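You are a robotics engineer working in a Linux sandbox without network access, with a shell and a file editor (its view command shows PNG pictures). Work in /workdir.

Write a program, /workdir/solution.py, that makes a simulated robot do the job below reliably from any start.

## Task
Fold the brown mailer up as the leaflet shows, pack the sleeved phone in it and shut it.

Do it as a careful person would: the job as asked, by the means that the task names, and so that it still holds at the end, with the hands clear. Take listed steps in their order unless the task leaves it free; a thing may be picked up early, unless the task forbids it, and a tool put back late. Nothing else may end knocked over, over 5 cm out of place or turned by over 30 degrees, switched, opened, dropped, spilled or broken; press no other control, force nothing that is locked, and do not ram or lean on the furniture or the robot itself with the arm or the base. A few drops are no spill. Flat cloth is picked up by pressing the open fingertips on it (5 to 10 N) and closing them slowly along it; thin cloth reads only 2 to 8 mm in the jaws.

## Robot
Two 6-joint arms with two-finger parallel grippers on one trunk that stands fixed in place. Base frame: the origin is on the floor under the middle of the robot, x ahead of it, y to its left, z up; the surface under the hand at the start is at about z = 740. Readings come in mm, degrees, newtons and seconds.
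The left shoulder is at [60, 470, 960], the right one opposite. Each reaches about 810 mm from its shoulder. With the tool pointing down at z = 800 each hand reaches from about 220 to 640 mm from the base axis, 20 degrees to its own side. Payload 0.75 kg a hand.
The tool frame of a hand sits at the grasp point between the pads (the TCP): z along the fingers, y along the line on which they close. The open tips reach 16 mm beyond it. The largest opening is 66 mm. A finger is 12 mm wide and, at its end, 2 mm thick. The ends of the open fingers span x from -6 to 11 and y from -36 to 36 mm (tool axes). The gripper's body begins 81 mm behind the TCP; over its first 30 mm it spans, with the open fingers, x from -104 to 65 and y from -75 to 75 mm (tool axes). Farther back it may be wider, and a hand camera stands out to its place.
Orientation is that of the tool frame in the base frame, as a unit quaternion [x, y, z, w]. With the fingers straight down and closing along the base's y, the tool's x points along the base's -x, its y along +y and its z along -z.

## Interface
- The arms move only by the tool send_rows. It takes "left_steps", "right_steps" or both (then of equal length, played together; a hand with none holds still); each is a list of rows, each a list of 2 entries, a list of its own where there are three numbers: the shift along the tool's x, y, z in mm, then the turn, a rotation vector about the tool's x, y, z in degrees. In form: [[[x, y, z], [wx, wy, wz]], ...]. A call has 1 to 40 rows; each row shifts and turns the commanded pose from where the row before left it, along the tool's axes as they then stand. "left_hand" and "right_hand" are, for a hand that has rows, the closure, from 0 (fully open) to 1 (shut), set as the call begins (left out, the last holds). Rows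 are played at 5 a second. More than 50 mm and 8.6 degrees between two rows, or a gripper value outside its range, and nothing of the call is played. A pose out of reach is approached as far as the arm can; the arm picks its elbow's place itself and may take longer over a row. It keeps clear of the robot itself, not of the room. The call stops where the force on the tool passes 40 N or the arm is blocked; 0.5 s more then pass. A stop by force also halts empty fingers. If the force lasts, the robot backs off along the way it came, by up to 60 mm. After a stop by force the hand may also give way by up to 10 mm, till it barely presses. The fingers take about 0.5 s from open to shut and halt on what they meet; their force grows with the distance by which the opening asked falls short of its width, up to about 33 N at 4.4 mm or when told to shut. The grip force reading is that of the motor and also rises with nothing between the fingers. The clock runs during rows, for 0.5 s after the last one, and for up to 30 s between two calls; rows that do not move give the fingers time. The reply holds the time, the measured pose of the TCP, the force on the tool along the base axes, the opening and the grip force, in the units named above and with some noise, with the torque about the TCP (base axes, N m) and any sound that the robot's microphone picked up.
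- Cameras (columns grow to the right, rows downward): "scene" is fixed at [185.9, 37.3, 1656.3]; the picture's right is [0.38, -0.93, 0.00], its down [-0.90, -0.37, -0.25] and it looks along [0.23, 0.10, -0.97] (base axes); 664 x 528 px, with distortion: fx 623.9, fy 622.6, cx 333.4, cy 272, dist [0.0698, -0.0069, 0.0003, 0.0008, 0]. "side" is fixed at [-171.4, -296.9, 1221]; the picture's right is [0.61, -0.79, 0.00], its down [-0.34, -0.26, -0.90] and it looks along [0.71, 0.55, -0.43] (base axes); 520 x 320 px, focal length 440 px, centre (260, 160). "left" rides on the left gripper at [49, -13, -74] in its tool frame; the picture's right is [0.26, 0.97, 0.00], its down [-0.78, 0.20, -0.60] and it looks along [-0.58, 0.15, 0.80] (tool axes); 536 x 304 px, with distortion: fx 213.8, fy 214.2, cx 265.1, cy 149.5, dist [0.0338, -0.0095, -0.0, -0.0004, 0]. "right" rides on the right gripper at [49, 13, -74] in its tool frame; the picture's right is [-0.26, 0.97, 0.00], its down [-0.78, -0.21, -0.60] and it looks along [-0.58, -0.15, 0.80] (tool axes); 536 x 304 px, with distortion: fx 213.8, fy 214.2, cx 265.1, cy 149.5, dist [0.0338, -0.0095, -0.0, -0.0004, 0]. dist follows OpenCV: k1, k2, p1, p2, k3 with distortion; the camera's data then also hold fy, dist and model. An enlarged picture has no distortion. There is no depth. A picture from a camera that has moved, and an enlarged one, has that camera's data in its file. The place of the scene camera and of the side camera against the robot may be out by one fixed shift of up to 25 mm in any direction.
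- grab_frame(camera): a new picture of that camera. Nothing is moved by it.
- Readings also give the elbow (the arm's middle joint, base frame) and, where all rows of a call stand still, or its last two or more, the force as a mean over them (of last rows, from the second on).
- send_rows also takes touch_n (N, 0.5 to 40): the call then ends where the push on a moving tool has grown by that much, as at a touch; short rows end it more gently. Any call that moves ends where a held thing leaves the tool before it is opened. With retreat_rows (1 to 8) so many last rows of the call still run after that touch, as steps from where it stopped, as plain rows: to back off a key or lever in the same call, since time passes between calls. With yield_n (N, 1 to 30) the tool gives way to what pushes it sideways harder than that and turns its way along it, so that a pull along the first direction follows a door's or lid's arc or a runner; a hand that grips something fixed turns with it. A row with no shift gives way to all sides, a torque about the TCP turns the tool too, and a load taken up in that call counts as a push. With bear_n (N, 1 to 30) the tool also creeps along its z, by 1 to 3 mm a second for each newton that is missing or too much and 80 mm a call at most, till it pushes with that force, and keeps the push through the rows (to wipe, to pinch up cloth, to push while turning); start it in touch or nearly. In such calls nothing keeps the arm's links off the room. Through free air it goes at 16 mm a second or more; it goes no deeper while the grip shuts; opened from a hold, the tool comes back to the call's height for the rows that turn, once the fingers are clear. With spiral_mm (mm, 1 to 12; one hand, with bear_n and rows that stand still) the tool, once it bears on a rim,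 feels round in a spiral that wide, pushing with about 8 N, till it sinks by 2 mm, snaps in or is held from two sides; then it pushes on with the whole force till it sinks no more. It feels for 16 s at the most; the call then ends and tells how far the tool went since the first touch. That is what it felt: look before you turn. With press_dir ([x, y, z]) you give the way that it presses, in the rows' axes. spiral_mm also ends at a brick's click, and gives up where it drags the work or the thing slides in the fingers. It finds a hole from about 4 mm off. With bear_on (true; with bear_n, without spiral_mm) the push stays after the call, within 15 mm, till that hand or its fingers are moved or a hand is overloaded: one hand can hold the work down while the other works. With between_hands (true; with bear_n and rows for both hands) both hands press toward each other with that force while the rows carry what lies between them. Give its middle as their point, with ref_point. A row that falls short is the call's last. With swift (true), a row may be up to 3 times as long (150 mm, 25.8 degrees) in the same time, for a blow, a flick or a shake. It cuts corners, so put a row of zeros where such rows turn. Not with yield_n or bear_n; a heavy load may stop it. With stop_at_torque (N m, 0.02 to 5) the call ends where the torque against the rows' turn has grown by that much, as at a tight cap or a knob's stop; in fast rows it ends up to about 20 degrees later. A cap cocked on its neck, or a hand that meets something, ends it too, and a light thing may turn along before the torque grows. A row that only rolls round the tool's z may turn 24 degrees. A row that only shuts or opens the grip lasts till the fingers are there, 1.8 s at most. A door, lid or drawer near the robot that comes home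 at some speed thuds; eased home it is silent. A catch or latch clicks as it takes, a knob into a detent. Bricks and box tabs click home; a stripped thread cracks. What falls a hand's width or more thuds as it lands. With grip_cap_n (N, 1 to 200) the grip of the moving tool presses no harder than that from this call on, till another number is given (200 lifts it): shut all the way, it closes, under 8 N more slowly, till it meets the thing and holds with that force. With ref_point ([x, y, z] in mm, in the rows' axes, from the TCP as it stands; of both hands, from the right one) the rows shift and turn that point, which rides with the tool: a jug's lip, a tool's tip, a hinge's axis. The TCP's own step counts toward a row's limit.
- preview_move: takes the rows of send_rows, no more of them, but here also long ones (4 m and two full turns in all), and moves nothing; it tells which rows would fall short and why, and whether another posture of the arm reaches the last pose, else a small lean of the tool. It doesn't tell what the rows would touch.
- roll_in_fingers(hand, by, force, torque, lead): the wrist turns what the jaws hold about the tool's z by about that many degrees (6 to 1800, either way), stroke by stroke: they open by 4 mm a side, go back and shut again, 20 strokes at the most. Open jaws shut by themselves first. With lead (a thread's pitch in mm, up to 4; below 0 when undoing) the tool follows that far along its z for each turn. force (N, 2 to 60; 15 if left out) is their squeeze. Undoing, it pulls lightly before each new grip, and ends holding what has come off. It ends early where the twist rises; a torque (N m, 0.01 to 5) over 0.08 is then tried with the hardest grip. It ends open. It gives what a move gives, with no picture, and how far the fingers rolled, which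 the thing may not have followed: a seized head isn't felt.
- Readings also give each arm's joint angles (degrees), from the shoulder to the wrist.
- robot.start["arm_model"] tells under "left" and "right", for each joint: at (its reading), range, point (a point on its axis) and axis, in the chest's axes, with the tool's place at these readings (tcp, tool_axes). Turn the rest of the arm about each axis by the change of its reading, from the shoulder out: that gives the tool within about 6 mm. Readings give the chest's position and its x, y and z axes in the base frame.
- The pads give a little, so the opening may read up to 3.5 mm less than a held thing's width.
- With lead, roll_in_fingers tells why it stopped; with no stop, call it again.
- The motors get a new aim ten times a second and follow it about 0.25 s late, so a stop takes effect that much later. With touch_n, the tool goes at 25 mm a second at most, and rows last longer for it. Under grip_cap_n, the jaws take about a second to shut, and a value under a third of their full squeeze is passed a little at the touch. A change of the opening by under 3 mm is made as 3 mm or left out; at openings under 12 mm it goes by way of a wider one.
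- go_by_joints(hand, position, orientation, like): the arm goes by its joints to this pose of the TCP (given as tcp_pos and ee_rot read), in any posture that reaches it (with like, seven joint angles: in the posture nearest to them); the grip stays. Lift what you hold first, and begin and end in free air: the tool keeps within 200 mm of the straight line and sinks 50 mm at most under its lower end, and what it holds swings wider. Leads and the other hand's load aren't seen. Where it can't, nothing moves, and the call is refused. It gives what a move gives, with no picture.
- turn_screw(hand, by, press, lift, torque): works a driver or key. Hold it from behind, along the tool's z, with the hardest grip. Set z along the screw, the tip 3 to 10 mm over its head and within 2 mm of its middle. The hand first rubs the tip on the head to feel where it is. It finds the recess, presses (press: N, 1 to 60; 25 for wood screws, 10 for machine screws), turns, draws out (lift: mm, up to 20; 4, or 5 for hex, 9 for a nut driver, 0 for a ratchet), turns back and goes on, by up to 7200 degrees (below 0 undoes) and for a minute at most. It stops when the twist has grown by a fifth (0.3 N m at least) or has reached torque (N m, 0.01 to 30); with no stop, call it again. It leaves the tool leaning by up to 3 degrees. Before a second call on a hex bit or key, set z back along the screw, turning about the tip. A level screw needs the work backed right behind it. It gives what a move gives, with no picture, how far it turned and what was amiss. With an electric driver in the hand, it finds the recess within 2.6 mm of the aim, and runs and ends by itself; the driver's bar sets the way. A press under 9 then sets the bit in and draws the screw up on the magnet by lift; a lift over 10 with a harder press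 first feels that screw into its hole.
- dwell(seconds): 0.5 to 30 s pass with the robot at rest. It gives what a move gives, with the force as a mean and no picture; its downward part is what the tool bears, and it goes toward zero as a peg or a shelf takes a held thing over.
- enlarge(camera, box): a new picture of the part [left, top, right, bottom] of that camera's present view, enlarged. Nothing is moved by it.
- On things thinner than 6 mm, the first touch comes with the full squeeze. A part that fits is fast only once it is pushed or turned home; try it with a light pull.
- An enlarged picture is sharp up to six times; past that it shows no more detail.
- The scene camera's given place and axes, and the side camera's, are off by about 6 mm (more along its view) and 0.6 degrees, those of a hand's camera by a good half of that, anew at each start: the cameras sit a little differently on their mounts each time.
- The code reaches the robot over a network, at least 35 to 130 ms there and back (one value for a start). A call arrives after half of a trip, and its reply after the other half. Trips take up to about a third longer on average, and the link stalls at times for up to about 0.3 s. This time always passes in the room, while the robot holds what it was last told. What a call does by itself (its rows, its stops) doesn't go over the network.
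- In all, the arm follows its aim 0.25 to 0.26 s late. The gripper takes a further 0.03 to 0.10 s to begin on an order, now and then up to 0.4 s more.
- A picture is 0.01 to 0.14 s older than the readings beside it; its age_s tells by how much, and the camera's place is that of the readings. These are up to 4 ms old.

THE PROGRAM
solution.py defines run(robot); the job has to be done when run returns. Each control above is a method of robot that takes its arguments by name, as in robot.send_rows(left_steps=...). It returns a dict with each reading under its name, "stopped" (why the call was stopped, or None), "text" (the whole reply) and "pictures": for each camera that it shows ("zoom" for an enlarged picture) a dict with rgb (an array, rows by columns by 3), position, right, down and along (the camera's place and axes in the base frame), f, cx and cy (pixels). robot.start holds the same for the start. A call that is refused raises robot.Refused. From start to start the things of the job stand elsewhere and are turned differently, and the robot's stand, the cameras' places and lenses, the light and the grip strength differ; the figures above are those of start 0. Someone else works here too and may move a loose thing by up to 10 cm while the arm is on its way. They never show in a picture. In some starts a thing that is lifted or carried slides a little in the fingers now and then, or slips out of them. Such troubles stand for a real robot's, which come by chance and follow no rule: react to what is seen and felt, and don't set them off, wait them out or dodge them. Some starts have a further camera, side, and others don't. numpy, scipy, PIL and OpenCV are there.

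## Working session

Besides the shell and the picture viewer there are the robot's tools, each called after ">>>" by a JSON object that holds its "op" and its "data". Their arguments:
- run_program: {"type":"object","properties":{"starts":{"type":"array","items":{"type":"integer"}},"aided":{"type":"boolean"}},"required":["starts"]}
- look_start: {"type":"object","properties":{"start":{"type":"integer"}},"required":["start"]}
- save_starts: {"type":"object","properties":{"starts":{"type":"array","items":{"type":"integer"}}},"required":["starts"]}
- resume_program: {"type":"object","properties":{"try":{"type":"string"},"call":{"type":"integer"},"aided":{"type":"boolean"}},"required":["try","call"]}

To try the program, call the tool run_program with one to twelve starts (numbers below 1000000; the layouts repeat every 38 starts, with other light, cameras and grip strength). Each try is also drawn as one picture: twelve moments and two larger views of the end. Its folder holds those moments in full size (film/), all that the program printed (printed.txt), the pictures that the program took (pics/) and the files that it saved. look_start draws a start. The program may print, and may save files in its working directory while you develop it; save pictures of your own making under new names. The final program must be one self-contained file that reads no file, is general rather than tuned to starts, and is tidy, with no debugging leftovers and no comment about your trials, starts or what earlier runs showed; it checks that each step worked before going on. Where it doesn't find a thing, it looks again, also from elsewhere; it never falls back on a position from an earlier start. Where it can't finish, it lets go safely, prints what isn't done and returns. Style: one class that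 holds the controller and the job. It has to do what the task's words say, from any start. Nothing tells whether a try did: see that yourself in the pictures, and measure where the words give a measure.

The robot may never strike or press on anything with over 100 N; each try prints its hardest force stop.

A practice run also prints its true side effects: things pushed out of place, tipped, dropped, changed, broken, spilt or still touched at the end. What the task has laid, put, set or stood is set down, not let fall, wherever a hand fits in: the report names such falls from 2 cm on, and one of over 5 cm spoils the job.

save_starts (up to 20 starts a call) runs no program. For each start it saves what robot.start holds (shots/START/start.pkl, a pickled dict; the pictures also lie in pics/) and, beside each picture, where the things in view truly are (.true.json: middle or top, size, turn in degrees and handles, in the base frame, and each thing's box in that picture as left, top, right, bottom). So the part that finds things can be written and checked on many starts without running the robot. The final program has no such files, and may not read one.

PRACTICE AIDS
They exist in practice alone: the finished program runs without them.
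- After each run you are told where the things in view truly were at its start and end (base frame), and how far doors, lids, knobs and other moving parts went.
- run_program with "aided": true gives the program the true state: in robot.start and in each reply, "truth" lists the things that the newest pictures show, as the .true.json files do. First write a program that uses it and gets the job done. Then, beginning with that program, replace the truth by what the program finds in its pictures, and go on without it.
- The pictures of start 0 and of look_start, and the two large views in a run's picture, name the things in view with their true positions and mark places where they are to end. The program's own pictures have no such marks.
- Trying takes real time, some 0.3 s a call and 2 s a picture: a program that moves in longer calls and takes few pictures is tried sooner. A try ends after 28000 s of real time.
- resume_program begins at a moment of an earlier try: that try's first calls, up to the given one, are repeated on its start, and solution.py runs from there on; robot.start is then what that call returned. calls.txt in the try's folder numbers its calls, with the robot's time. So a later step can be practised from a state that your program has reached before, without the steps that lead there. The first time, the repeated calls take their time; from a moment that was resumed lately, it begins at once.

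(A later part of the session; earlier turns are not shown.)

```bash
cd /workdir; cat src/a_base.py src/b_vision.py
```

```text
"""Fold the brown mailer, pack the sleeved phone in it and shut it.

Lengths are in mm, angles in degrees and forces in N. The mailer's frame has its
origin under the middle of the base panel, x along its length and y toward the lid.
"""
import math
import re
from types import SimpleNamespace

import cv2
import numpy as np
from scipy.optimize import least_squares
from scipy.spatial.transform import Rotation

inv = np.linalg.inv
norm = np.linalg.norm


# ---------------------------------------------------------------- geometry

def sin(a):
    return np.sin(np.radians(a))


def cos(a):
    return np.cos(np.radians(a))


def wrap(a):
    return (a + 180) % 360 - 180


def rot(x=0., y=0., z=0.):
    """Rotation matrix of a rotation vector."""
    angle = math.sqrt(x * x + y * y + z * z)
    if angle < 1e-9:
        return np.eye(3)
    k = np.array([[0, -z, y], [z, 0, -x], [-y, x, 0]]) / angle
    return np.eye(3) + sin(angle) * k + (1 - cos(angle)) * k @ k


def rotvec(matrix):
    return np.degrees(Rotation.from_matrix(matrix).as_rotvec())


def pose(position=(0, 0, 0), turn=np.eye(3)):
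    result = np.eye(4)
    result[:3, :3], result[:3, 3] = turn, position
    return result


def apply(frame, points):
    return np.asarray(points, float) @ frame[:3, :3].T + frame[:3, 3]


def on_table(x, y, yaw):
    return pose((x, y, TABLE), rot(z=yaw))


def yaw_of(frame):
    return math.degrees(math.atan2(frame[1, 0], frame[0, 0]))


def near(frame, other, mm, degrees):
    return norm(frame[:2, 3] - other[:2, 3]) <= mm and abs(wrap(yaw_of(frame) - yaw_of(other))) <= degrees


def steps(first, last, size):
    """Evenly spaced values after `first` up to `last`, at most `size` apart."""
    return np.linspace(first, last, max(1, math.ceil(abs(last - first) / size)) + 1)[1:]


def between(start, end, mm=8, degrees=3):
    """Poses on the table that lead evenly from one to another, both included."""
    shift, turn = end[:2, 3] - start[:2, 3], wrap(yaw_of(end) - yaw_of(start))
    count = math.ceil(max(1, norm(shift) / mm, abs(turn) / degrees))
    return [on_table(*(start[:2, 3] + shift * t), yaw_of(start) + turn * t) for t in np.linspace(0, 1, count + 1)]


# ---------------------------------------------------------------- the arms

TABLE = 740.
HANDS = ('left', 'right')
SIDE = {'left': 1, 'right': -1}
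OTHER = {'left': 'right', 'right': 'left'}
OPEN = 66.
TIP = np.array([3.5, 0, 16])
JOINT_RANGE = np.array([[-175, 175], [-104, 71], [2, 178], [-175, 175], [11, 126], [-175, 175]])
JOINT_STIFFNESS = np.radians([150, 265, 240, 70, 82, 50])   # N m per degree
# Outer corners of the gripper's rail and cameras, in the tool frame.
GRIPPER = np.array([(x, side * y, z) for x, y, z in ((-35, 75, -81), (25, 75, -81), (-104, 23, -89), (65, 25, -74),
                                                      (22, 45, -64), (30, 30, -200)) for side in (-1, 1)])
SLAB = (170, 835)                                           # front and top of the robot's stand
SURVEY = ((40, 80, 0), (50, 80, -70), (10, 65, 0), (60, 55, -50), (105, 55, -30), (90, 55, 40), (60, 60, 100))
CAMERA_MOUNT = {'left': pose((48.7, -12.85, -73.7), rot(-31.14, -23.96, 72.43)),
                'right': pose((48.7, 12.85, -73.7), rot(-25.67, -33.37, 100.79))}


class Trouble(Exception):
    """A move was stopped or cannot be made."""


def links(hand, q):
    """Frames of the six joints and of the tool."""
    s = SIDE[hand]
    frames = [pose((60, 470 * s, 960), rot(z=-s * q[0]))]
    for shift, turn in (((0, 0, 0), rot(y=q[1])), ((59.55, 0, 300), rot(y=q[2] - 90)),
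                        ((200, 0, 0), rot(x=-s * q[3])), ((100, 0, 0), rot(y=q[4])),
                        ((100, 0, 0), rot(x=-s * q[5])), ((99.7, 0, 0), rot(y=90))):
        frames.append(frames[-1] @ pose(shift, turn))
    return frames


def tool_pose(hand, q):
    return links(hand, q)[-1]


def joints_for(hand, target):
    """Joint angles for a tool pose, with the wrist bent downward."""
    s = SIDE[hand]
    upper, slant = math.hypot(59.55, 300), math.degrees(math.atan2(59.55, 300))
    wrist = target[:3, 3] - 199.7 * target[:3, 2] - (60, 470 * s, 960)
    out, far = math.hypot(*wrist[:2]), norm(wrist)
    spread = (upper ** 2 + far ** 2 - 300 ** 2) / (2 * upper * far)
    if spread > 1:
        raise Trouble(f'the {hand} hand cannot reach so far')
    up = math.atan2(wrist[2], out) + math.acos(spread)
    q1 = -s * math.degrees(math.atan2(wrist[1], wrist[0]))
    q2 = 90 - math.degrees(up) - slant
    q3 = 90 - q2 - math.degrees(math.atan2(wrist[2] - upper * math.sin(up), out - upper * math.cos(up)))
    r = (rot(z=-s * q1) @ rot(y=q2 + q3 - 90)).T @ target[:3, :3] @ rot(y=-90)
    return np.array([q1, q2, q3, -s * math.degrees(math.atan2(r[1, 0], -r[2, 0])),
                     math.degrees(math.acos(np.clip(r[0, 0], -1, 1))),
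                     -s * math.degrees(math.atan2(r[0, 1], r[0, 2]))])


def leeway(q):
    """Distance of the nearest joint from the end of its range."""
    return min((q - JOINT_RANGE[:, 0]).min(), (JOINT_RANGE[:, 1] - q).min())


def overdrive(hand, q, heading, force, point):
    """How far to command each joint beyond q to beat sag and friction and to push with a force."""
    frames, s = links(hand, q), SIDE[hand]
    elbow, wrist = (math.hypot(*(frames[i][:2, 3] - frames[0][:2, 3])) / 1000 for i in (2, 4))
    sag = np.array([0, .21 + .25 * elbow + 2.3 * wrist, .21 + .37 * (wrist - elbow), 0, .02, 0])
    friction = np.array([.15, .61 + 1.84 * elbow + .2 * wrist, .41, .14, .17, .17])
    contact = apply(frames[-1], point)
    torque = [sign * np.cross(frame[:3, axis], contact - frame[:3, 3]) @ force / 1000
              for frame, axis, sign in zip(frames, (2, 1, 1, 0, 1, 0), (-s, 1, 1, -s, 1, -s))]
    return heading * friction - sag + torque / JOINT_STIFFNESS


def aim(azimuth, dip, roll=0.):
    """Tool axes with the fingers along an azimuth, dipped below level; at roll 0 the jaws are level."""
    return rot(z=azimuth) @ rot(y=dip - 90) @ np.diag([-1., 1, -1]) @ rot(z=roll)


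def upright(hand, position, heading, lean):
    """Tool axes with the fingers down, leant so that they point away from the shoulder."""
    away = np.asarray(position[:2]) - (60, 470 * SIDE[hand])
    away = away * lean / norm(away)
    return rot(away[1], -away[0]) @ aim(heading, 90)


def leaning(x, y, heading):
    """Tool axes with the fingers down and the wrist leant toward x and y by so many degrees."""
    return rot(-y, x) @ aim(heading, 90)


def facing(position, target, roll):
    """Tool pose that has a target in the free half of its camera's picture."""
    x, y, z = np.asarray(target) - position
    return place(position, aim(math.degrees(math.atan2(y, x)), math.degrees(math.atan2(-z, math.hypot(x, y))), roll) @ rot(y=18))


def place(position, axes, point=TIP):
    """Tool pose that brings a point of the tool to a position."""
    return pose(np.asarray(position, float) - axes @ point, axes)


def fingertip(finger, opening, back=0.):
    """Point on the pad of a finger (+1 or -1 along the tool's y), `back` mm from its end."""
    return np.array([3.5, finger * opening / 2, 16 - back])


def touching(frame, spot, axes):
    """Tool pose that has the shut fingers touch a panel's outer face at a spot."""
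    corners = np.array([(x, y * half, z) for xs, half, z in (((-2.5, 9.5), 2, 16), ((-10, 12.5), 11, -6))
                        for x in xs for y in (-1, 1)])
    depth = ((corners - TIP) @ axes.T @ frame[:3, 2]).max()
    return place(apply(frame, spot) - depth * frame[:3, 2], axes)


def line(start, end, mm, degrees):
    """Tool poses that take the fingertips straight from one pose to another."""
    turn = rotvec(end[:3, :3] @ start[:3, :3].T)
    first, last = apply(start, TIP), apply(end, TIP)
    count = max(1, math.ceil(norm(last - first) / mm), math.ceil(norm(turn) / degrees))
    return [place(first + (last - first) * t, rot(*turn * t) @ start[:3, :3]) for t in steps(0, count, 1) / count]


# ---------------------------------------------------------------- the mailer

CARD = 2.8
MID = CARD / 2
BLANK_MIDDLE = np.array([0, 43, 0])


def mirrored(half):
    return half + [(-x, y) for x, y in half[::-1] if x]


def die_cut():
    """For each panel: its parent, a point on its crease, the crease's axis and its flat outline."""
    ear = [(90, 56.4), (135.5, 56.6), (139.2, 60.6), (139.2, 81), (114.3, 95.2), (90, 96.8)]
    inner = [(145.1, 51.2), (187.3, 48.3), (187.3, 38.5), (190.1, 36.7), (190.1, 19.5), (187.3, 17.7)]
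    wing = [(82, 101.3), (87.7, 102.4), (93.7, 106), (99.6, 112.3), (105.6, 121), (111.5, 132.3),
            (117.5, 145.8), (117.5, 184.5), (82, 196.8)]
    across = lambda half: half + [(x, -y) for x, y in half[::-1]]
    panels = {
        'base': (None, None, None, mirrored([(93.2, -54), (93.2, 54)])),
        'front': ('base', (0, -54), (-1, 0),
                  mirrored([(0, -88.3), (5.4, -89.7), (9.4, -93.6), (10.8, -99), (90, -99), (90, -54)])),
        'back': ('base', (0, 54), (1, 0), mirrored([(90, 54), (90, 99)])),
        'lid': ('back', (0, 99), (1, 0), mirrored([(82, 99), (82, 203.5)])),
        'tuck': ('lid', (0, 203.5), (1, 0),
                 mirrored([(77.2, 203.5), (77.2, 220.5), (75.5, 229), (70.8, 236), (63.6, 240.8), (55.2, 242.5)]))}
    for hand in HANDS:
        s = -SIDE[hand]
        for name, parent, crease, outline in (
                ('outer', 'base', 93.2, across([(93.2, 54), (98.5, 55.3), (138.2, 55.3)])),
                ('top', f'{hand} outer', 138.2, across([(138.2, 51.2), (145.1, 51.2)])),
                ('inner', f'{hand} top', 145.1, across(inner)),
                ('front ear', 'front', 90, [(x, -y) for x, y in ear]),
                ('back ear', 'back', 90, ear),
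                ('wing', 'lid', 82, wing)):
            panels[f'{hand} {name}'] = (parent, (s * crease, 0), (0, -s), [(s * x, y) for x, y in outline])
    return panels


PANELS = die_cut()


def panel_frames(box, angles):
    """Frames that carry each panel from the flat blank to its place."""
    frames = {'base': box}
    for name, (parent, crease, axis, _) in PANELS.items():
        if parent:
            turn = rot(axis[0] * angles.get(name, 0), axis[1] * angles.get(name, 0))
            pivot = np.array([*crease, MID])
            frames[name] = frames[parent] @ pose(pivot - turn @ pivot, turn)
    return frames


def span(lengths, angles):
    """End of a chain of panels, as inward distance from its first crease and height."""
    slopes = np.cumsum(angles)
    return np.array([-np.dot(lengths, cos(slopes)), MID + np.dot(lengths, sin(slopes))])


def side_span(total):
    """End of a side flap when its three creases are bent by so much in all."""
    top, inner = (np.interp(total, (12, 30, 118, 200, 270), share) for share in ((0, 5, 8, 55, 90), (12, 17, 20, 55, 90)))
    return span((45, 6.9, 42.2), (max(0, total - top - inner), top, min(inner, total)))


# ---------------------------------------------------------------- pictures

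# Hues as the logarithms of red and of blue over green.
HUES = {'grey': (0, -.03), 'table': (-.19, -.14), 'card': (.21, -.32), 'paper': (.06, -.15), 'tray': (-.18, .24),
        'sleeve': (.27, -.02), 'phone': (.6, -.08), 'label': (.08, -.6), 'other': (-.5, .55)}
KIND = {name: index for index, name in enumerate(HUES)}


def camera_frame(picture):
    u, _, v = np.linalg.svd(np.c_[picture['right'], picture['down'], picture['along']])
    return pose(picture['position'], u @ v)


def make_view(picture, frame):
    """A picture with its camera, balanced in colour by the table, and what each pixel shows."""
    rgb = cv2.GaussianBlur(picture['rgb'].astype(np.float32), (0, 0), .7) + 4
    hue = np.log(rgb[..., ::2] / rgb[..., 1:2])
    table = (norm(hue - HUES['table'], axis=2) < .13) & (rgb[..., 1] > 40)
    if table.mean() > .02:
        cast = (np.median(hue[table], axis=0) - HUES['table']).astype(np.float32)
        hue -= cast
        rgb[..., ::2] /= np.exp(cast)
    kinds = np.argmin([((hue - np.float32(known)) ** 2).sum(2) for known in HUES.values()], axis=0).astype(np.uint8)
    bright = np.median(rgb[table, 1]) if table.any() else 120
    kinds[(rgb.max(2) < 25) | (kinds == KIND['paper']) & (rgb[..., 1] < .75 * bright)] = KIND['grey']
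    return SimpleNamespace(rgb=rgb, kinds=kinds, frame=frame, centre=np.array([picture['cx'], picture['cy']]) - .5,
                           focal=np.array([picture['f'], picture.get('fy', picture['f'])]),
                           dist=picture.get('dist', np.zeros(5)))


def project(view, points, frame=None):
    """Pixels of points; those that the lens cannot see land far outside the picture."""
    local = apply(inv(view.frame if frame is None else frame), points)
    seen = norm(local[..., :2], axis=-1) < 1.6 * local[..., 2]
    x, y = np.moveaxis(local[..., :2] / np.where(seen, local[..., 2], 1e9)[..., None], -1, 0)
    k1, k2, p1, p2, k3 = view.dist
    r = x * x + y * y
    bent = np.stack([x * k + 2 * p1 * x * y + p2 * (r + 2 * x * x), y * k + p1 * (r + 2 * y * y) + 2 * p2 * x * y], -1)
    return np.where(seen[..., None], bent * view.focal + view.centre, -1000)


def sample(image, pixels, smooth=True):
    return cv2.remap(image, pixels.astype(np.float32), None, cv2.INTER_LINEAR if smooth else cv2.INTER_NEAREST)


def table_map(view, xs, ys):
    """What a view shows at a grid of places on the table."""
    x, y = np.meshgrid(xs, ys, indexing='ij')
    return sample(view.kinds, project(view, np.stack([x, y, 0 * x + TABLE], -1)), smooth=False)


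def search(views, solids, kinds, guess, reach, turns, cell):
    """The pose near a guess at which some solids best cover the pixels of their kinds, and how well they do."""
    def shadows(view, turn):
        eye, frame = view.frame[:3, 3], guess @ pose(turn=rot(z=turn))
        placed = [apply(frame, solid) - eye for solid in solids]
        return [eye[:2] - guess[:2, 3] + p[:, :2] * (TABLE - eye[2]) / p[:, 2:] for p in placed]

    size = math.ceil((max(norm(np.vstack(shadows(view, turn)), axis=1).max()
                          for view in views for turn in turns[::4]) + 20) / cell)
    offsets = np.arange(-size - reach // cell, size + reach // cell + 1) * cell
    worth = np.array([1 if name in kinds else 0 if name in ('grey', 'paper') else -1 for name in HUES], np.float32)
    maps = [worth[table_map(view, guess[0, 3] + offsets, guess[1, 3] + offsets)] for view in views]
    band = cv2.getStructuringElement(cv2.MORPH_ELLIPSE, (2 * (12 // cell) + 1,) * 2)
    best = (-1, guess)
    for turn in turns:
        scores = []
        for view, seen in zip(views, maps):
            cover = np.zeros((2 * size + 1,) * 2, np.float32)
            for shadow in shadows(view, turn):
                cv2.fillConvexPoly(cover, cv2.convexHull(np.int32((shadow[:, ::-1] / cell + size) * 16)), 1, shift=4)
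            wide = cv2.dilate(cover, band)
            scores.append(cv2.matchTemplate(seen, 2 * cover - wide, cv2.TM_CCORR) / wide.sum())
        i, j = np.unravel_index(np.argmax(sum(scores)), scores[0].shape)
        total = sum(score[i, j] for score in scores)
        if total > best[0]:
            best = total, on_table(guess[0, 3] + offsets[size + i], guess[1, 3] + offsets[size + j], yaw_of(guess) + turn)
    return best[1], best[0]


def block(half_x, half_y, bottom, top):
    return np.array([(x, y, z) for x in (-half_x, half_x) for y in (-half_y, half_y) for z in (bottom, top)], float)


def mailer_solids(angles):
    frames = panel_frames(np.eye(4), angles)
    return [apply(frames[name], [(x, y, MID) for x, y in panel[3]]) for name, panel in PANELS.items()]


def blank_map():
    """The number of the panel at every half millimetre of the flat blank, 0 beside it."""
    image = np.zeros((760, 880), np.uint8)
    for number, panel in enumerate(PANELS.values(), 1):
        cv2.fillPoly(image, [np.int32((np.array(panel[3]) + BLANK_CORNER) * 32)], number, shift=4)
    return image


def rim_samples():
    """Points along the outlines of the panels: their panel, their place and their outward normal."""
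    samples = []
    for index, panel in enumerate(PANELS.values()):
        corners = np.array([(x, y, 0.) for x, y in panel[3]])
        following = np.roll(corners, -1, axis=0)
        up = np.array([0, 0, np.sign(np.cross(corners, following)[:, 2].sum())])
        for a, b in zip(corners, following):
            count = round(norm(b - a) / 5)
            samples += [(index, a + (b - a) * (i + .5) / count, np.cross(b - a, up) / norm(b - a)) for i in range(count)]
    return [np.array(column) for column in zip(*samples)]


BLANK_CORNER = np.array([220, 120])
BLANK = blank_map()
RIM_PANEL, RIM_POINT, RIM_NORMAL = rim_samples()


def frame_stack(box, angles):
    return np.array(list(panel_frames(box, angles).values()))


def carried(frames, points):
    return np.einsum('nij,nj->ni', frames[:, :3, :3], points) + frames[:, :3, 3]


def first_hit(frames, eye, rays):
    """How far along each ray from the eye the first panel lies."""
    nearest = np.full(len(rays), np.inf)
    for number, frame in enumerate(frames, 1):
        start, ways = apply(inv(frame), eye), rays @ frame[:3, :3]
        for face in (0, CARD):
            far = (face - start[2]) / (ways[:, 2] + 1e-9)
            cells = np.clip((start[:2] + far[:, None] * ways[:, :2] + BLANK_CORNER) * 2 + .5, 0, (879, 759)).astype(int)
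            nearest = np.where((BLANK[cells[:, 1], cells[:, 0]] == number) & (far > 0), np.minimum(nearest, far), nearest)
    return nearest


def contour(view, frame, frames):
    """The edges of the mailer that stand out in a view: for each sample its panel, its place on the
    panel, its pixel, the way out across it, and whether more card lies behind it."""
    eye, own = frame[:3, 3], frames[RIM_PANEL]
    local = np.einsum('nji,nj->ni', own[:, :3, :3], eye - own[:, :3, 3]) - RIM_POINT
    above = local[:, 2] > MID
    points = RIM_POINT + np.outer(above != ((local * RIM_NORMAL).sum(1) > 0), (0, 0, CARD))
    places = carried(own, points)
    rays, along = places - eye, carried(own, points + np.cross(RIM_NORMAL, (0, 0, 1))) - places
    out = np.cross(rays, along)
    out *= (np.sign((out * (places - carried(own, RIM_POINT - 3 * RIM_NORMAL + (0, 0, MID)))).sum(1)) / norm(out, axis=1))[:, None]
    distance = norm(rays, axis=1)
    gap = np.min([(first_hit(frames, eye, rays + out * mm) - 1) * distance for mm in (1, 4.5)], axis=0)
    pixels = project(view, places, frame)
    tangent = project(view, places + along, frame) - pixels
    across = np.c_[tangent[:, 1], -tangent[:, 0]] / (norm(tangent, axis=1, keepdims=True) + 1e-9)
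    across *= np.sign((across * (project(view, places + out, frame) - pixels)).sum(1))[:, None]
    keep = (gap > 5) & (pixels > 3).all(1) & (pixels < np.array(view.kinds.shape[::-1]) - 4).all(1)
    return RIM_PANEL[keep], points[keep], pixels[keep], across[keep], np.isfinite(gap[keep])


def edge_offsets(view, pixels, across, inner, reach):
    """How far across each expected edge the picture has one, in pixels, and how clearly."""
    ticks = np.arange(-reach - 3, reach + 3.1, .5)
    spots = pixels[:, None] + across[:, None] * ticks[:, None]
    rgb, kinds = sample(view.rgb, spots), sample(view.kinds, spots, smooth=False)
    red, light = rgb[..., 0] - rgb[..., 1], rgb.sum(2)
    level = light[:, 4:-8] + light[:, 8:-4] + 60
    outline = (red[:, 4:-8] - red[:, 8:-4]) / level * 25 * (kinds[:, 12:] == KIND['table'])
    shading = abs(light[:, 4:-8] - light[:, 8:-4]) / level * 6 * (kinds[:, 12:] == KIND['card'])
    strength = np.where(inner[:, None], shading, outline) * (kinds[:, :-12] == KIND['card'])
    ticks, rows = ticks[6:-6], np.arange(len(pixels))
    peak = np.clip(np.argmax(strength / (1 + (ticks / reach) ** 2), axis=1), 1, len(ticks) - 2)
    before, at, after = (strength[rows, peak + i] for i in (-1, 0, 1))
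    fine = np.clip((before - after) / np.minimum(before - 2 * at + after, -1e-6), -1, 1) / 4
    return ticks[peak] + fine, np.clip(2 * at - .3, 0, 1)


def fit(views, box, angles, slack, reaches):
    """Move the mailer, its creases and the cameras till the model's edges lie on those in the views. The slack
    tells how far 'box' and 'camera' (mm, degrees) and each named crease may be off. Gives the box,
    the angles, the cameras' frames and the share of the outline that was found in place."""
    creases = [name for name in slack if name in PANELS]
    sigma = np.r_[np.array(slack['box'])[[0, 0, 1]], [slack[name] for name in creases],
                  np.tile(np.repeat(slack['camera'], 3), len(views))]

    def state(x):
        moves = x[3 + len(creases):].reshape(-1, 6)
        return (box @ pose((x[0], x[1], 0), rot(z=x[2])),
                {**angles, **{name: angles[name] + change for name, change in zip(creases, x[3:])}},
                [view.frame @ pose(move[:3], rot(*move[3:])) for view, move in zip(views, moves)])

    def misses(x):
        *shape, cameras = state(x)
        frames = frame_stack(*shape)
        return np.concatenate([((project(view, carried(frames[panels], points), camera) - targets) * across).sum(1)
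                               for view, camera, (panels, points, targets, across, *_) in zip(views, cameras, edges)])

    x = np.zeros(len(sigma))
    for reach in reaches:
        *shape, cameras = state(x)
        edges = []
        for view, camera in zip(views, cameras):
            panels, points, pixels, across, inner = contour(view, camera, frame_stack(*shape))
            offsets, clear = edge_offsets(view, pixels, across, inner, reach) if len(panels) else (np.zeros(0),) * 2
            edges.append((panels, points, pixels + across * offsets[:, None], across, clear, inner))
        clear, inner = (np.concatenate([edge[i] for edge in edges]) for i in (4, 5))
        miss = misses(x)
        slopes = np.array([(misses(x + step) - miss) / .01 for step in np.eye(len(x)) * .01]).T
        change = np.zeros(len(x))
        for _ in range(5):
            weights = clear * np.where(inner, .3, 1) / (1 + ((miss + slopes @ change) * 4 / reach) ** 2) / reach
            change = -np.linalg.solve(slopes.T @ (slopes * weights[:, None]) + np.diag(sigma ** -2.),
                                      slopes.T @ (weights * miss) + x / sigma ** 2)
        x += change
    return (*state(x), ((abs(misses(x)) < 1.2) & (clear > .2) & ~inner).sum() / max(100, (~inner).sum()))
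```

```bash
cd /workdir; cat src/c_motion.py src/d_look.py
```

```text
class MailerJob:
    """The controller of both arms and the job that they do."""

    def __init__(self, robot):
        self.robot = robot
        self.reply = robot.start
        self.zero = {h: np.zeros(6) for h in HANDS}       # true joint angles minus their readings
        self.mount = dict(CAMERA_MOUNT)
        self.command, self.goal, self.heading, self.force = {}, {}, {}, {}
        self.contact = {h: TIP for h in HANDS}            # the point of each tool that pushes
        self.opening = {h: OPEN for h in HANDS}
        self.gate = {h: None for h in HANDS}              # where a hand at work came in
        for hand in HANDS:
            self.adopt(hand)
        self.scene_frame, self.surveys = None, []
        self.far = 520.                                   # where the leaflet stands
        self.box = self.tray = self.tray_place = self.phone = None
        self.angle = dict.fromkeys(PANELS, 0.)

    # ------------------------------------------------------------ moving the arms

    def read_pose(self, hand):
        return pose(self.reply[hand + '_tcp_pos'], Rotation.from_quat(self.reply[hand + '_ee_rot']).as_matrix())

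    def joints(self, hand):
        return joints_for(hand, self.read_pose(hand)) + self.zero[hand]

    def where(self, hand):
        """The true pose of a tool."""
        return tool_pose(hand, self.joints(hand))

    def wanted(self, hand):
        return tool_pose(hand, self.goal[hand])

    def adopt(self, hand):
        """Take the measured pose as the commanded one."""
        self.command[hand], self.goal[hand] = self.read_pose(hand), self.joints(hand)
        self.heading[hand], self.force[hand] = np.zeros(6), np.zeros(3)

    def solve(self, hand, target):
        q = joints_for(hand, target)
        if leeway(q) < 0:
            raise Trouble(f'a joint of the {hand} arm would pass its range')
        return q

    def room(self, hand, poses):
        """How far some tool poses keep from the ends of the joints' ranges, the stand and the leaflet."""
        least = np.inf
        for target in poses:
            x, _, z = apply(target, GRIPPER).T
            clear = min(np.maximum(x - SLAB[0], z - SLAB[1]).min(), (self.far + .5 * (z - TABLE) - x).min())
            try:
                least = min(least, leeway(joints_for(hand, target)), clear / 2)
            except Trouble:
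                return -99
        return least

    def commands(self, hand, path, forces=None):
        """The poses to command for a path of joint angles, pushing with the given forces (base axes)."""
        poses = []
        for q, force in zip(path, forces or [self.force[hand]] * len(path)):
            if abs(q - self.goal[hand]).max() > 60:
                raise Trouble(f'the {hand} wrist would flip')
            self.heading[hand] = np.clip(self.heading[hand] + (q - self.goal[hand]) / .04, -1, 1)
            self.goal[hand], self.force[hand] = q, np.asarray(force, float)
            extra = overdrive(hand, q, self.heading[hand], self.force[hand], self.contact[hand])
            poses.append(tool_pose(hand, q - self.zero[hand] + extra))
        return poses

    def send(self, commands, loaded=False, **options):
        """Play equally long lists of commanded poses for one hand or both. Card that slides
        out of the jaws ends a call; unless the hand is loaded, the move then goes on."""
        todo = [dict(zip(commands, poses)) for poses in zip(*commands.values())]
        while todo:
            rows, origin = {hand: [] for hand in todo[0]}, []
            for index, poses in enumerate(todo):
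                changes = [inv(self.command[hand]) @ poses[hand] for hand in poses]
                parts = max(math.ceil(max(norm(c[:3, 3]) / 49, norm(rotvec(c[:3, :3])) / 8.5, 1)) for c in changes)
                if len(origin) + parts > 40:
                    break
                origin += [index] * parts
                for (hand, target), change in zip(poses.items(), changes):
                    shift, turn = change[:3, 3] / parts, rotvec(change[:3, :3]) / parts
                    rows[hand] += [[(rot(*turn * i).T @ shift).tolist(), turn.tolist()] for i in range(parts)]
                    self.command[hand] = target
            self.reply = self.robot.send_rows(**{hand + '_steps': rows[hand] for hand in rows}, **options)
            cause = self.reply['stopped'] or next((key for key in self.reply if 'out of reach' in key), None)
            if not cause:
                todo = todo[origin[-1] + 1:]
            elif 'left the tool' in cause and not loaded:
                row = re.search(r'row (\d+)', cause)
                done = origin[min(int(row[1]), len(origin)) - 1] if row else origin[-1]
                todo = [{**self.command, **poses} for poses in todo[done:]]
                self.command = {hand: self.read_pose(hand) for hand in HANDS}
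            else:
                for hand in HANDS:
                    self.adopt(hand)
                raise Trouble(cause)

    def play(self, hand, path, forces=None, grip=None, **options):
        """Go through joint angles, one a row."""
        if grip is not None:
            options[hand + '_hand'] = 1 - grip / OPEN
            self.opening[hand] = grip
        self.send({hand: self.commands(hand, path, forces)}, **options)

    def follow(self, hand, poses, forces=None, **options):
        """Go through tool poses and let the arm settle at the last."""
        path = [self.solve(hand, target) for target in poses]
        self.play(hand, path + path[-1:], forces and list(forces) + list(forces)[-1:], **options)

    def glide(self, hand, target, mm=25, degrees=7, **options):
        self.follow(hand, line(self.wanted(hand), target, mm, degrees), **options)

    def shift(self, hand, vector, mm=25, **options):
        self.glide(hand, pose(vector) @ self.wanted(hand), mm, **options)

    def stay(self, hand, rows=4, force=None, **options):
        """Keep the pose while the force changes or the fingers move."""
        before = self.force[hand]
        after = before if force is None else np.array(force, float)
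        self.play(hand, [self.goal[hand]] * rows, [before + (after - before) * min(1, (i + 1) / 3) for i in range(rows)], **options)

    def swing(self, hand, target, **options):
        """Go to a pose by the joints, through free air."""
        start, end = self.goal[hand], self.solve(hand, target)
        count = max(1, math.ceil((abs(end - start) / (6, 6, 6, 10, 8, 12)).max()))
        path = [start + (end - start) * t for t in steps(0, count, 1) / count] + [end]
        self.play(hand, path, [np.zeros(3)] * len(path), **options)

    def jump(self, hand, target):
        """Go to a pose by the robot's own joint move, which also sets the command anew."""
        q = self.solve(hand, target)
        command = tool_pose(hand, q - self.zero[hand])
        self.reply = self.robot.go_by_joints(
            hand=hand, position=command[:3, 3].tolist(),
            orientation=Rotation.from_matrix(command[:3, :3]).as_quat().tolist(),
            like=np.insert(q - self.zero[hand], 2, 0).tolist())
        self.adopt(hand)
        self.command[hand], self.goal[hand] = command, q

    def wait(self, seconds):
        self.reply = self.robot.dwell(seconds=seconds)

    def rest_pose(self, hand):
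        return facing(np.array([240., 300 * SIDE[hand], 950]), (365, 0, 780), 0)

    def enter(self, hand, target, opening, out=120, up=80):
        """Come to a pose near the work from above and from the hand's own side."""
        self.gate[hand] = gate = pose((0, out * SIDE[hand], up)) @ target
        self.swing(hand, gate, grip=opening)
        self.glide(hand, target)

    def leave(self, hand, up=0):
        """Lift off the work, go out the way the hand came in, and rest."""
        if up:
            self.stay(hand, 3, force=(0, 0, 0))
            self.shift(hand, (0, 0, up), 12)
        if self.gate[hand] is not None:
            self.glide(hand, self.gate[hand])
            self.gate[hand] = None
        self.contact[hand] = TIP
        self.swing(hand, self.rest_pose(hand))
        self.jump(hand, self.rest_pose(hand))

    def withdraw(self):
        """Let go, draw both hands back along their fingers and rest them."""
        for hand in sorted(HANDS, key=lambda hand: -self.where(hand)[2, 3]):
            self.gate[hand] = None
            if norm(self.where(hand)[:3, 3] - self.rest_pose(hand)[:3, 3]) < 25:
                continue
            try:
                self.goal[hand] = self.joints(hand)
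                self.stay(hand, force=(0, 0, 0), grip=min(OPEN, self.reply[hand + '_opening'] + 12), grip_cap_n=200)
                self.shift(hand, -50 * self.wanted(hand)[:3, 2], 10)
                self.shift(hand, (0, 90 * SIDE[hand], 70))
            except (Trouble, self.robot.Refused) as trouble:
                print(f'drawing the {hand} hand back: {trouble}')
            self.jump(hand, self.rest_pose(hand))
            self.contact[hand] = TIP

    def press(self, hand, target, force):
        """Set the fingertips down where a pose has them touch, and bear on that surface."""
        self.glide(hand, pose((0, 0, 6)) @ target, 10)
        self.glide(hand, pose((0, 0, -2)) @ target, 2)
        self.goal[hand] = self.joints(hand)
        self.stay(hand, force=(0, 0, -force))

    # ------------------------------------------------------------ looking

    def take(self, name, reply, key):
        """A view from a picture of a camera, with the camera where it truly is."""
        picture = reply['pictures'][key]
        view = make_view(picture, camera_frame(picture))
        if name in HANDS:
            view.readings = joints_for(name, view.frame @ inv(CAMERA_MOUNT[name]))
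            view.frame = tool_pose(name, view.readings + self.zero[name]) @ self.mount[name]
        elif self.scene_frame is not None:
            view.frame = self.scene_frame
        return view

    def view(self, name):
        return self.take(name, self.robot.grab_frame(camera=name), name)

    def close_view(self, hand, point, half_width):
        """An enlarged view of the surroundings of a point."""
        picture = self.robot.start['pictures'][hand]
        x, y, depth = apply(inv(self.where(hand) @ self.mount[hand]), point)
        size = np.array(picture['rgb'].shape[1::-1])
        half = np.minimum(picture['f'] * half_width / depth * np.array([1, .8]), size / 2)
        middle = np.clip(np.array([picture['cx'], picture['cy']]) + picture['f'] * np.array([x, y]) / depth, half, size - half)
        return self.take(hand, self.robot.enlarge(camera=hand, box=np.r_[middle - half, middle + half].astype(int).tolist()), 'zoom')

    def find_blank(self):
        """Find the flat blank anywhere on the table: from above, else with the hands' cameras."""
        for name in ('scene',) + HANDS:
            view = self.view(name)
            box, quality = search([view], mailer_solids({}), ('card',), on_table(380, 60, 0), 360, np.arange(0, 360, 4), 6)
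            if quality > .35:
                self.box, *_, share = fit([view], box, self.angle, {'box': (20, 5), 'camera': (.1, .01)}, (8, 4, 2, 2))
                if share > .35:
                    return view
        raise Trouble('the blank was not found')

    def survey(self):
        """Photograph the flat blank from many postures, and learn from that where the arms and cameras truly are."""
        for _ in range(3):
            self.find_blank()
            before, shots = self.box, []
            centre = apply(before, BLANK_MIDDLE)
            for hand in HANDS:
                s = SIDE[hand]
                anchor = np.array([np.clip(centre[0], 330, 390), s * np.clip(s * centre[1], 30, 230), TABLE])
                for azimuth, dip, roll in SURVEY:
                    spot = anchor - aim(-s * azimuth, dip)[:, 2] * (140 + .4 * norm(anchor - centre))
                    target = facing(spot, centre, s * roll)
                    if self.room(hand, [target]) > 3:
                        self.swing(hand, target)
                        self.stay(hand, 1)
                        shots += self.locate_camera(hand)
                self.leave(hand)
            scene = self.find_blank()
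            if norm(self.box[:3, 3] - before[:3, 3]) < 3 and min(sum(shot[0] == h for shot in shots) for h in HANDS) >= 3:
                self.surveys.append((before, shots))
                self.adjust(scene)
                return
        raise Trouble('the cameras could not be matched to the blank')

    def locate_camera(self, hand):
        """The joint readings of a hand and the frame of its camera over the blank, if it sees enough."""
        view = self.view(hand)
        box, _ = search([view], mailer_solids({}), ('card',), self.box, 90, np.arange(-12, 13, 2), 4)
        _, _, (frame,), share = fit([view], box, self.angle, {'box': (.01, .01), 'camera': (20, 6)}, (16, 8, 4, 2, 2, 2))
        self.note('shot', hand, share)
        return [(hand, view.readings, inv(box) @ frame)] if share > .4 else []

    def adjust(self, scene):
        """Solve for the zeros of the joints, the mounts of the cameras and the places of the surveyed blanks."""
        def unpack(x):
            zeros = dict(zip(HANDS, (x[:6], x[12:18])))
            mounts = {hand: CAMERA_MOUNT[hand] @ pose(m[:3], rot(*m[3:])) for hand, m in zip(HANDS, (x[6:12], x[18:24]))}
            return zeros, mounts, [box @ pose((a, b, 0), rot(z=c)) for (box, _), (a, b, c) in zip(self.surveys, x[24:].reshape(-1, 3))]

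        def misses(x):
            zeros, mounts, boxes = unpack(x)
            rows = [.4 * x / sigma]
            for box, (_, shots) in zip(boxes, self.surveys):
                for hand, q, frame in shots:
                    seen, expected = box @ frame, tool_pose(hand, q + zeros[hand]) @ mounts[hand]
                    rows += [apply(seen - expected, (0, 0, 110)), 2 * rotvec(seen[:3, :3] @ expected[:3, :3].T)]
            return np.concatenate(rows)

        sigma = np.array(([.5, .7, .7, 2, 2, 2] + [2.5] * 3 + [.3] * 3) * 2 + [30, 30, 5] * len(self.surveys))
        result = least_squares(misses, np.zeros(len(sigma)), loss='soft_l1', f_scale=1.5, x_scale=sigma)
        self.note('adjust', result.fun[len(sigma):].std(), result.x)
        zeros, self.mount, boxes = unpack(result.x)
        for hand in HANDS:
            self.goal[hand] = self.goal[hand] + zeros[hand] - self.zero[hand]
        self.zero = zeros
        scene.frame = camera_frame(self.robot.start['pictures']['scene'])
        seen, *_ = fit([scene], search([scene], mailer_solids({}), ('card',), boxes[-1], 90, np.arange(-4, 5), 3)[0],
                       self.angle, {'box': (20, 5), 'camera': (.1, .01)}, (6, 3, 2))
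        scene.frame = boxes[-1] @ inv(seen) @ scene.frame
        self.box, _, (self.scene_frame,), _ = fit([scene], boxes[-1], self.angle, {'box': (.01, .01), 'camera': (15, .6)}, (3, 2, 2))

    def find_leaflet(self):
        """Learn how far the table is free ahead."""
        xs = np.arange(420, 760, 4)
        kinds = table_map(self.view('scene'), xs, np.arange(-260, 460, 4))
        paper = cv2.morphologyEx(np.uint8(kinds == KIND['paper']), cv2.MORPH_OPEN, np.ones((3, 3), np.uint8))
        count, labels, stats, _ = cv2.connectedComponentsWithStats(cv2.dilate(paper, np.ones((5, 5), np.uint8)))
        large = [i for i in range(1, count) if stats[i, cv2.CC_STAT_AREA] > 600]
        self.far = min([xs[(paper & (labels == i)).any(1)].min() for i in large] + [xs[-1]])

    def find_thing(self, name, solids, kinds, guess):
        """Find a thing on the table, with the right hand's camera from several places if need be."""
        views = [self.view('scene')]
        for y in (None, -260, -80):
            if y is not None:
                self.swing('right', pose((330, y, 1000), aim(0, 90)))
                views = [self.view('right')]
                self.leave('right')
            found, quality = search(views, solids, kinds, guess, 360, np.arange(0, 180, 6), 6)
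            self.note(name, found[:2, 3], yaw_of(found), quality)
            if quality > .3:
                return search(views, solids, kinds, found, 14, np.arange(-6, 7, 1.5), 2)[0]
        raise Trouble(f'the {name} was not found')

    def find_tray(self):
        self.tray = self.find_thing('tray', [block(65, 95, 0, 11)], ('tray', 'sleeve', 'phone', 'label'), on_table(380, -150, 0))

    def find_phone(self):
        self.phone = self.find_thing('phone', [block(28, 63, 4, 28)], ('sleeve', 'phone', 'label'), on_table(380, -150, 0))

    def look(self, *creases):
        """Find the mailer's place and the angles of its creases anew; the named ones may have turned far."""
        self.tlook(creases)
```

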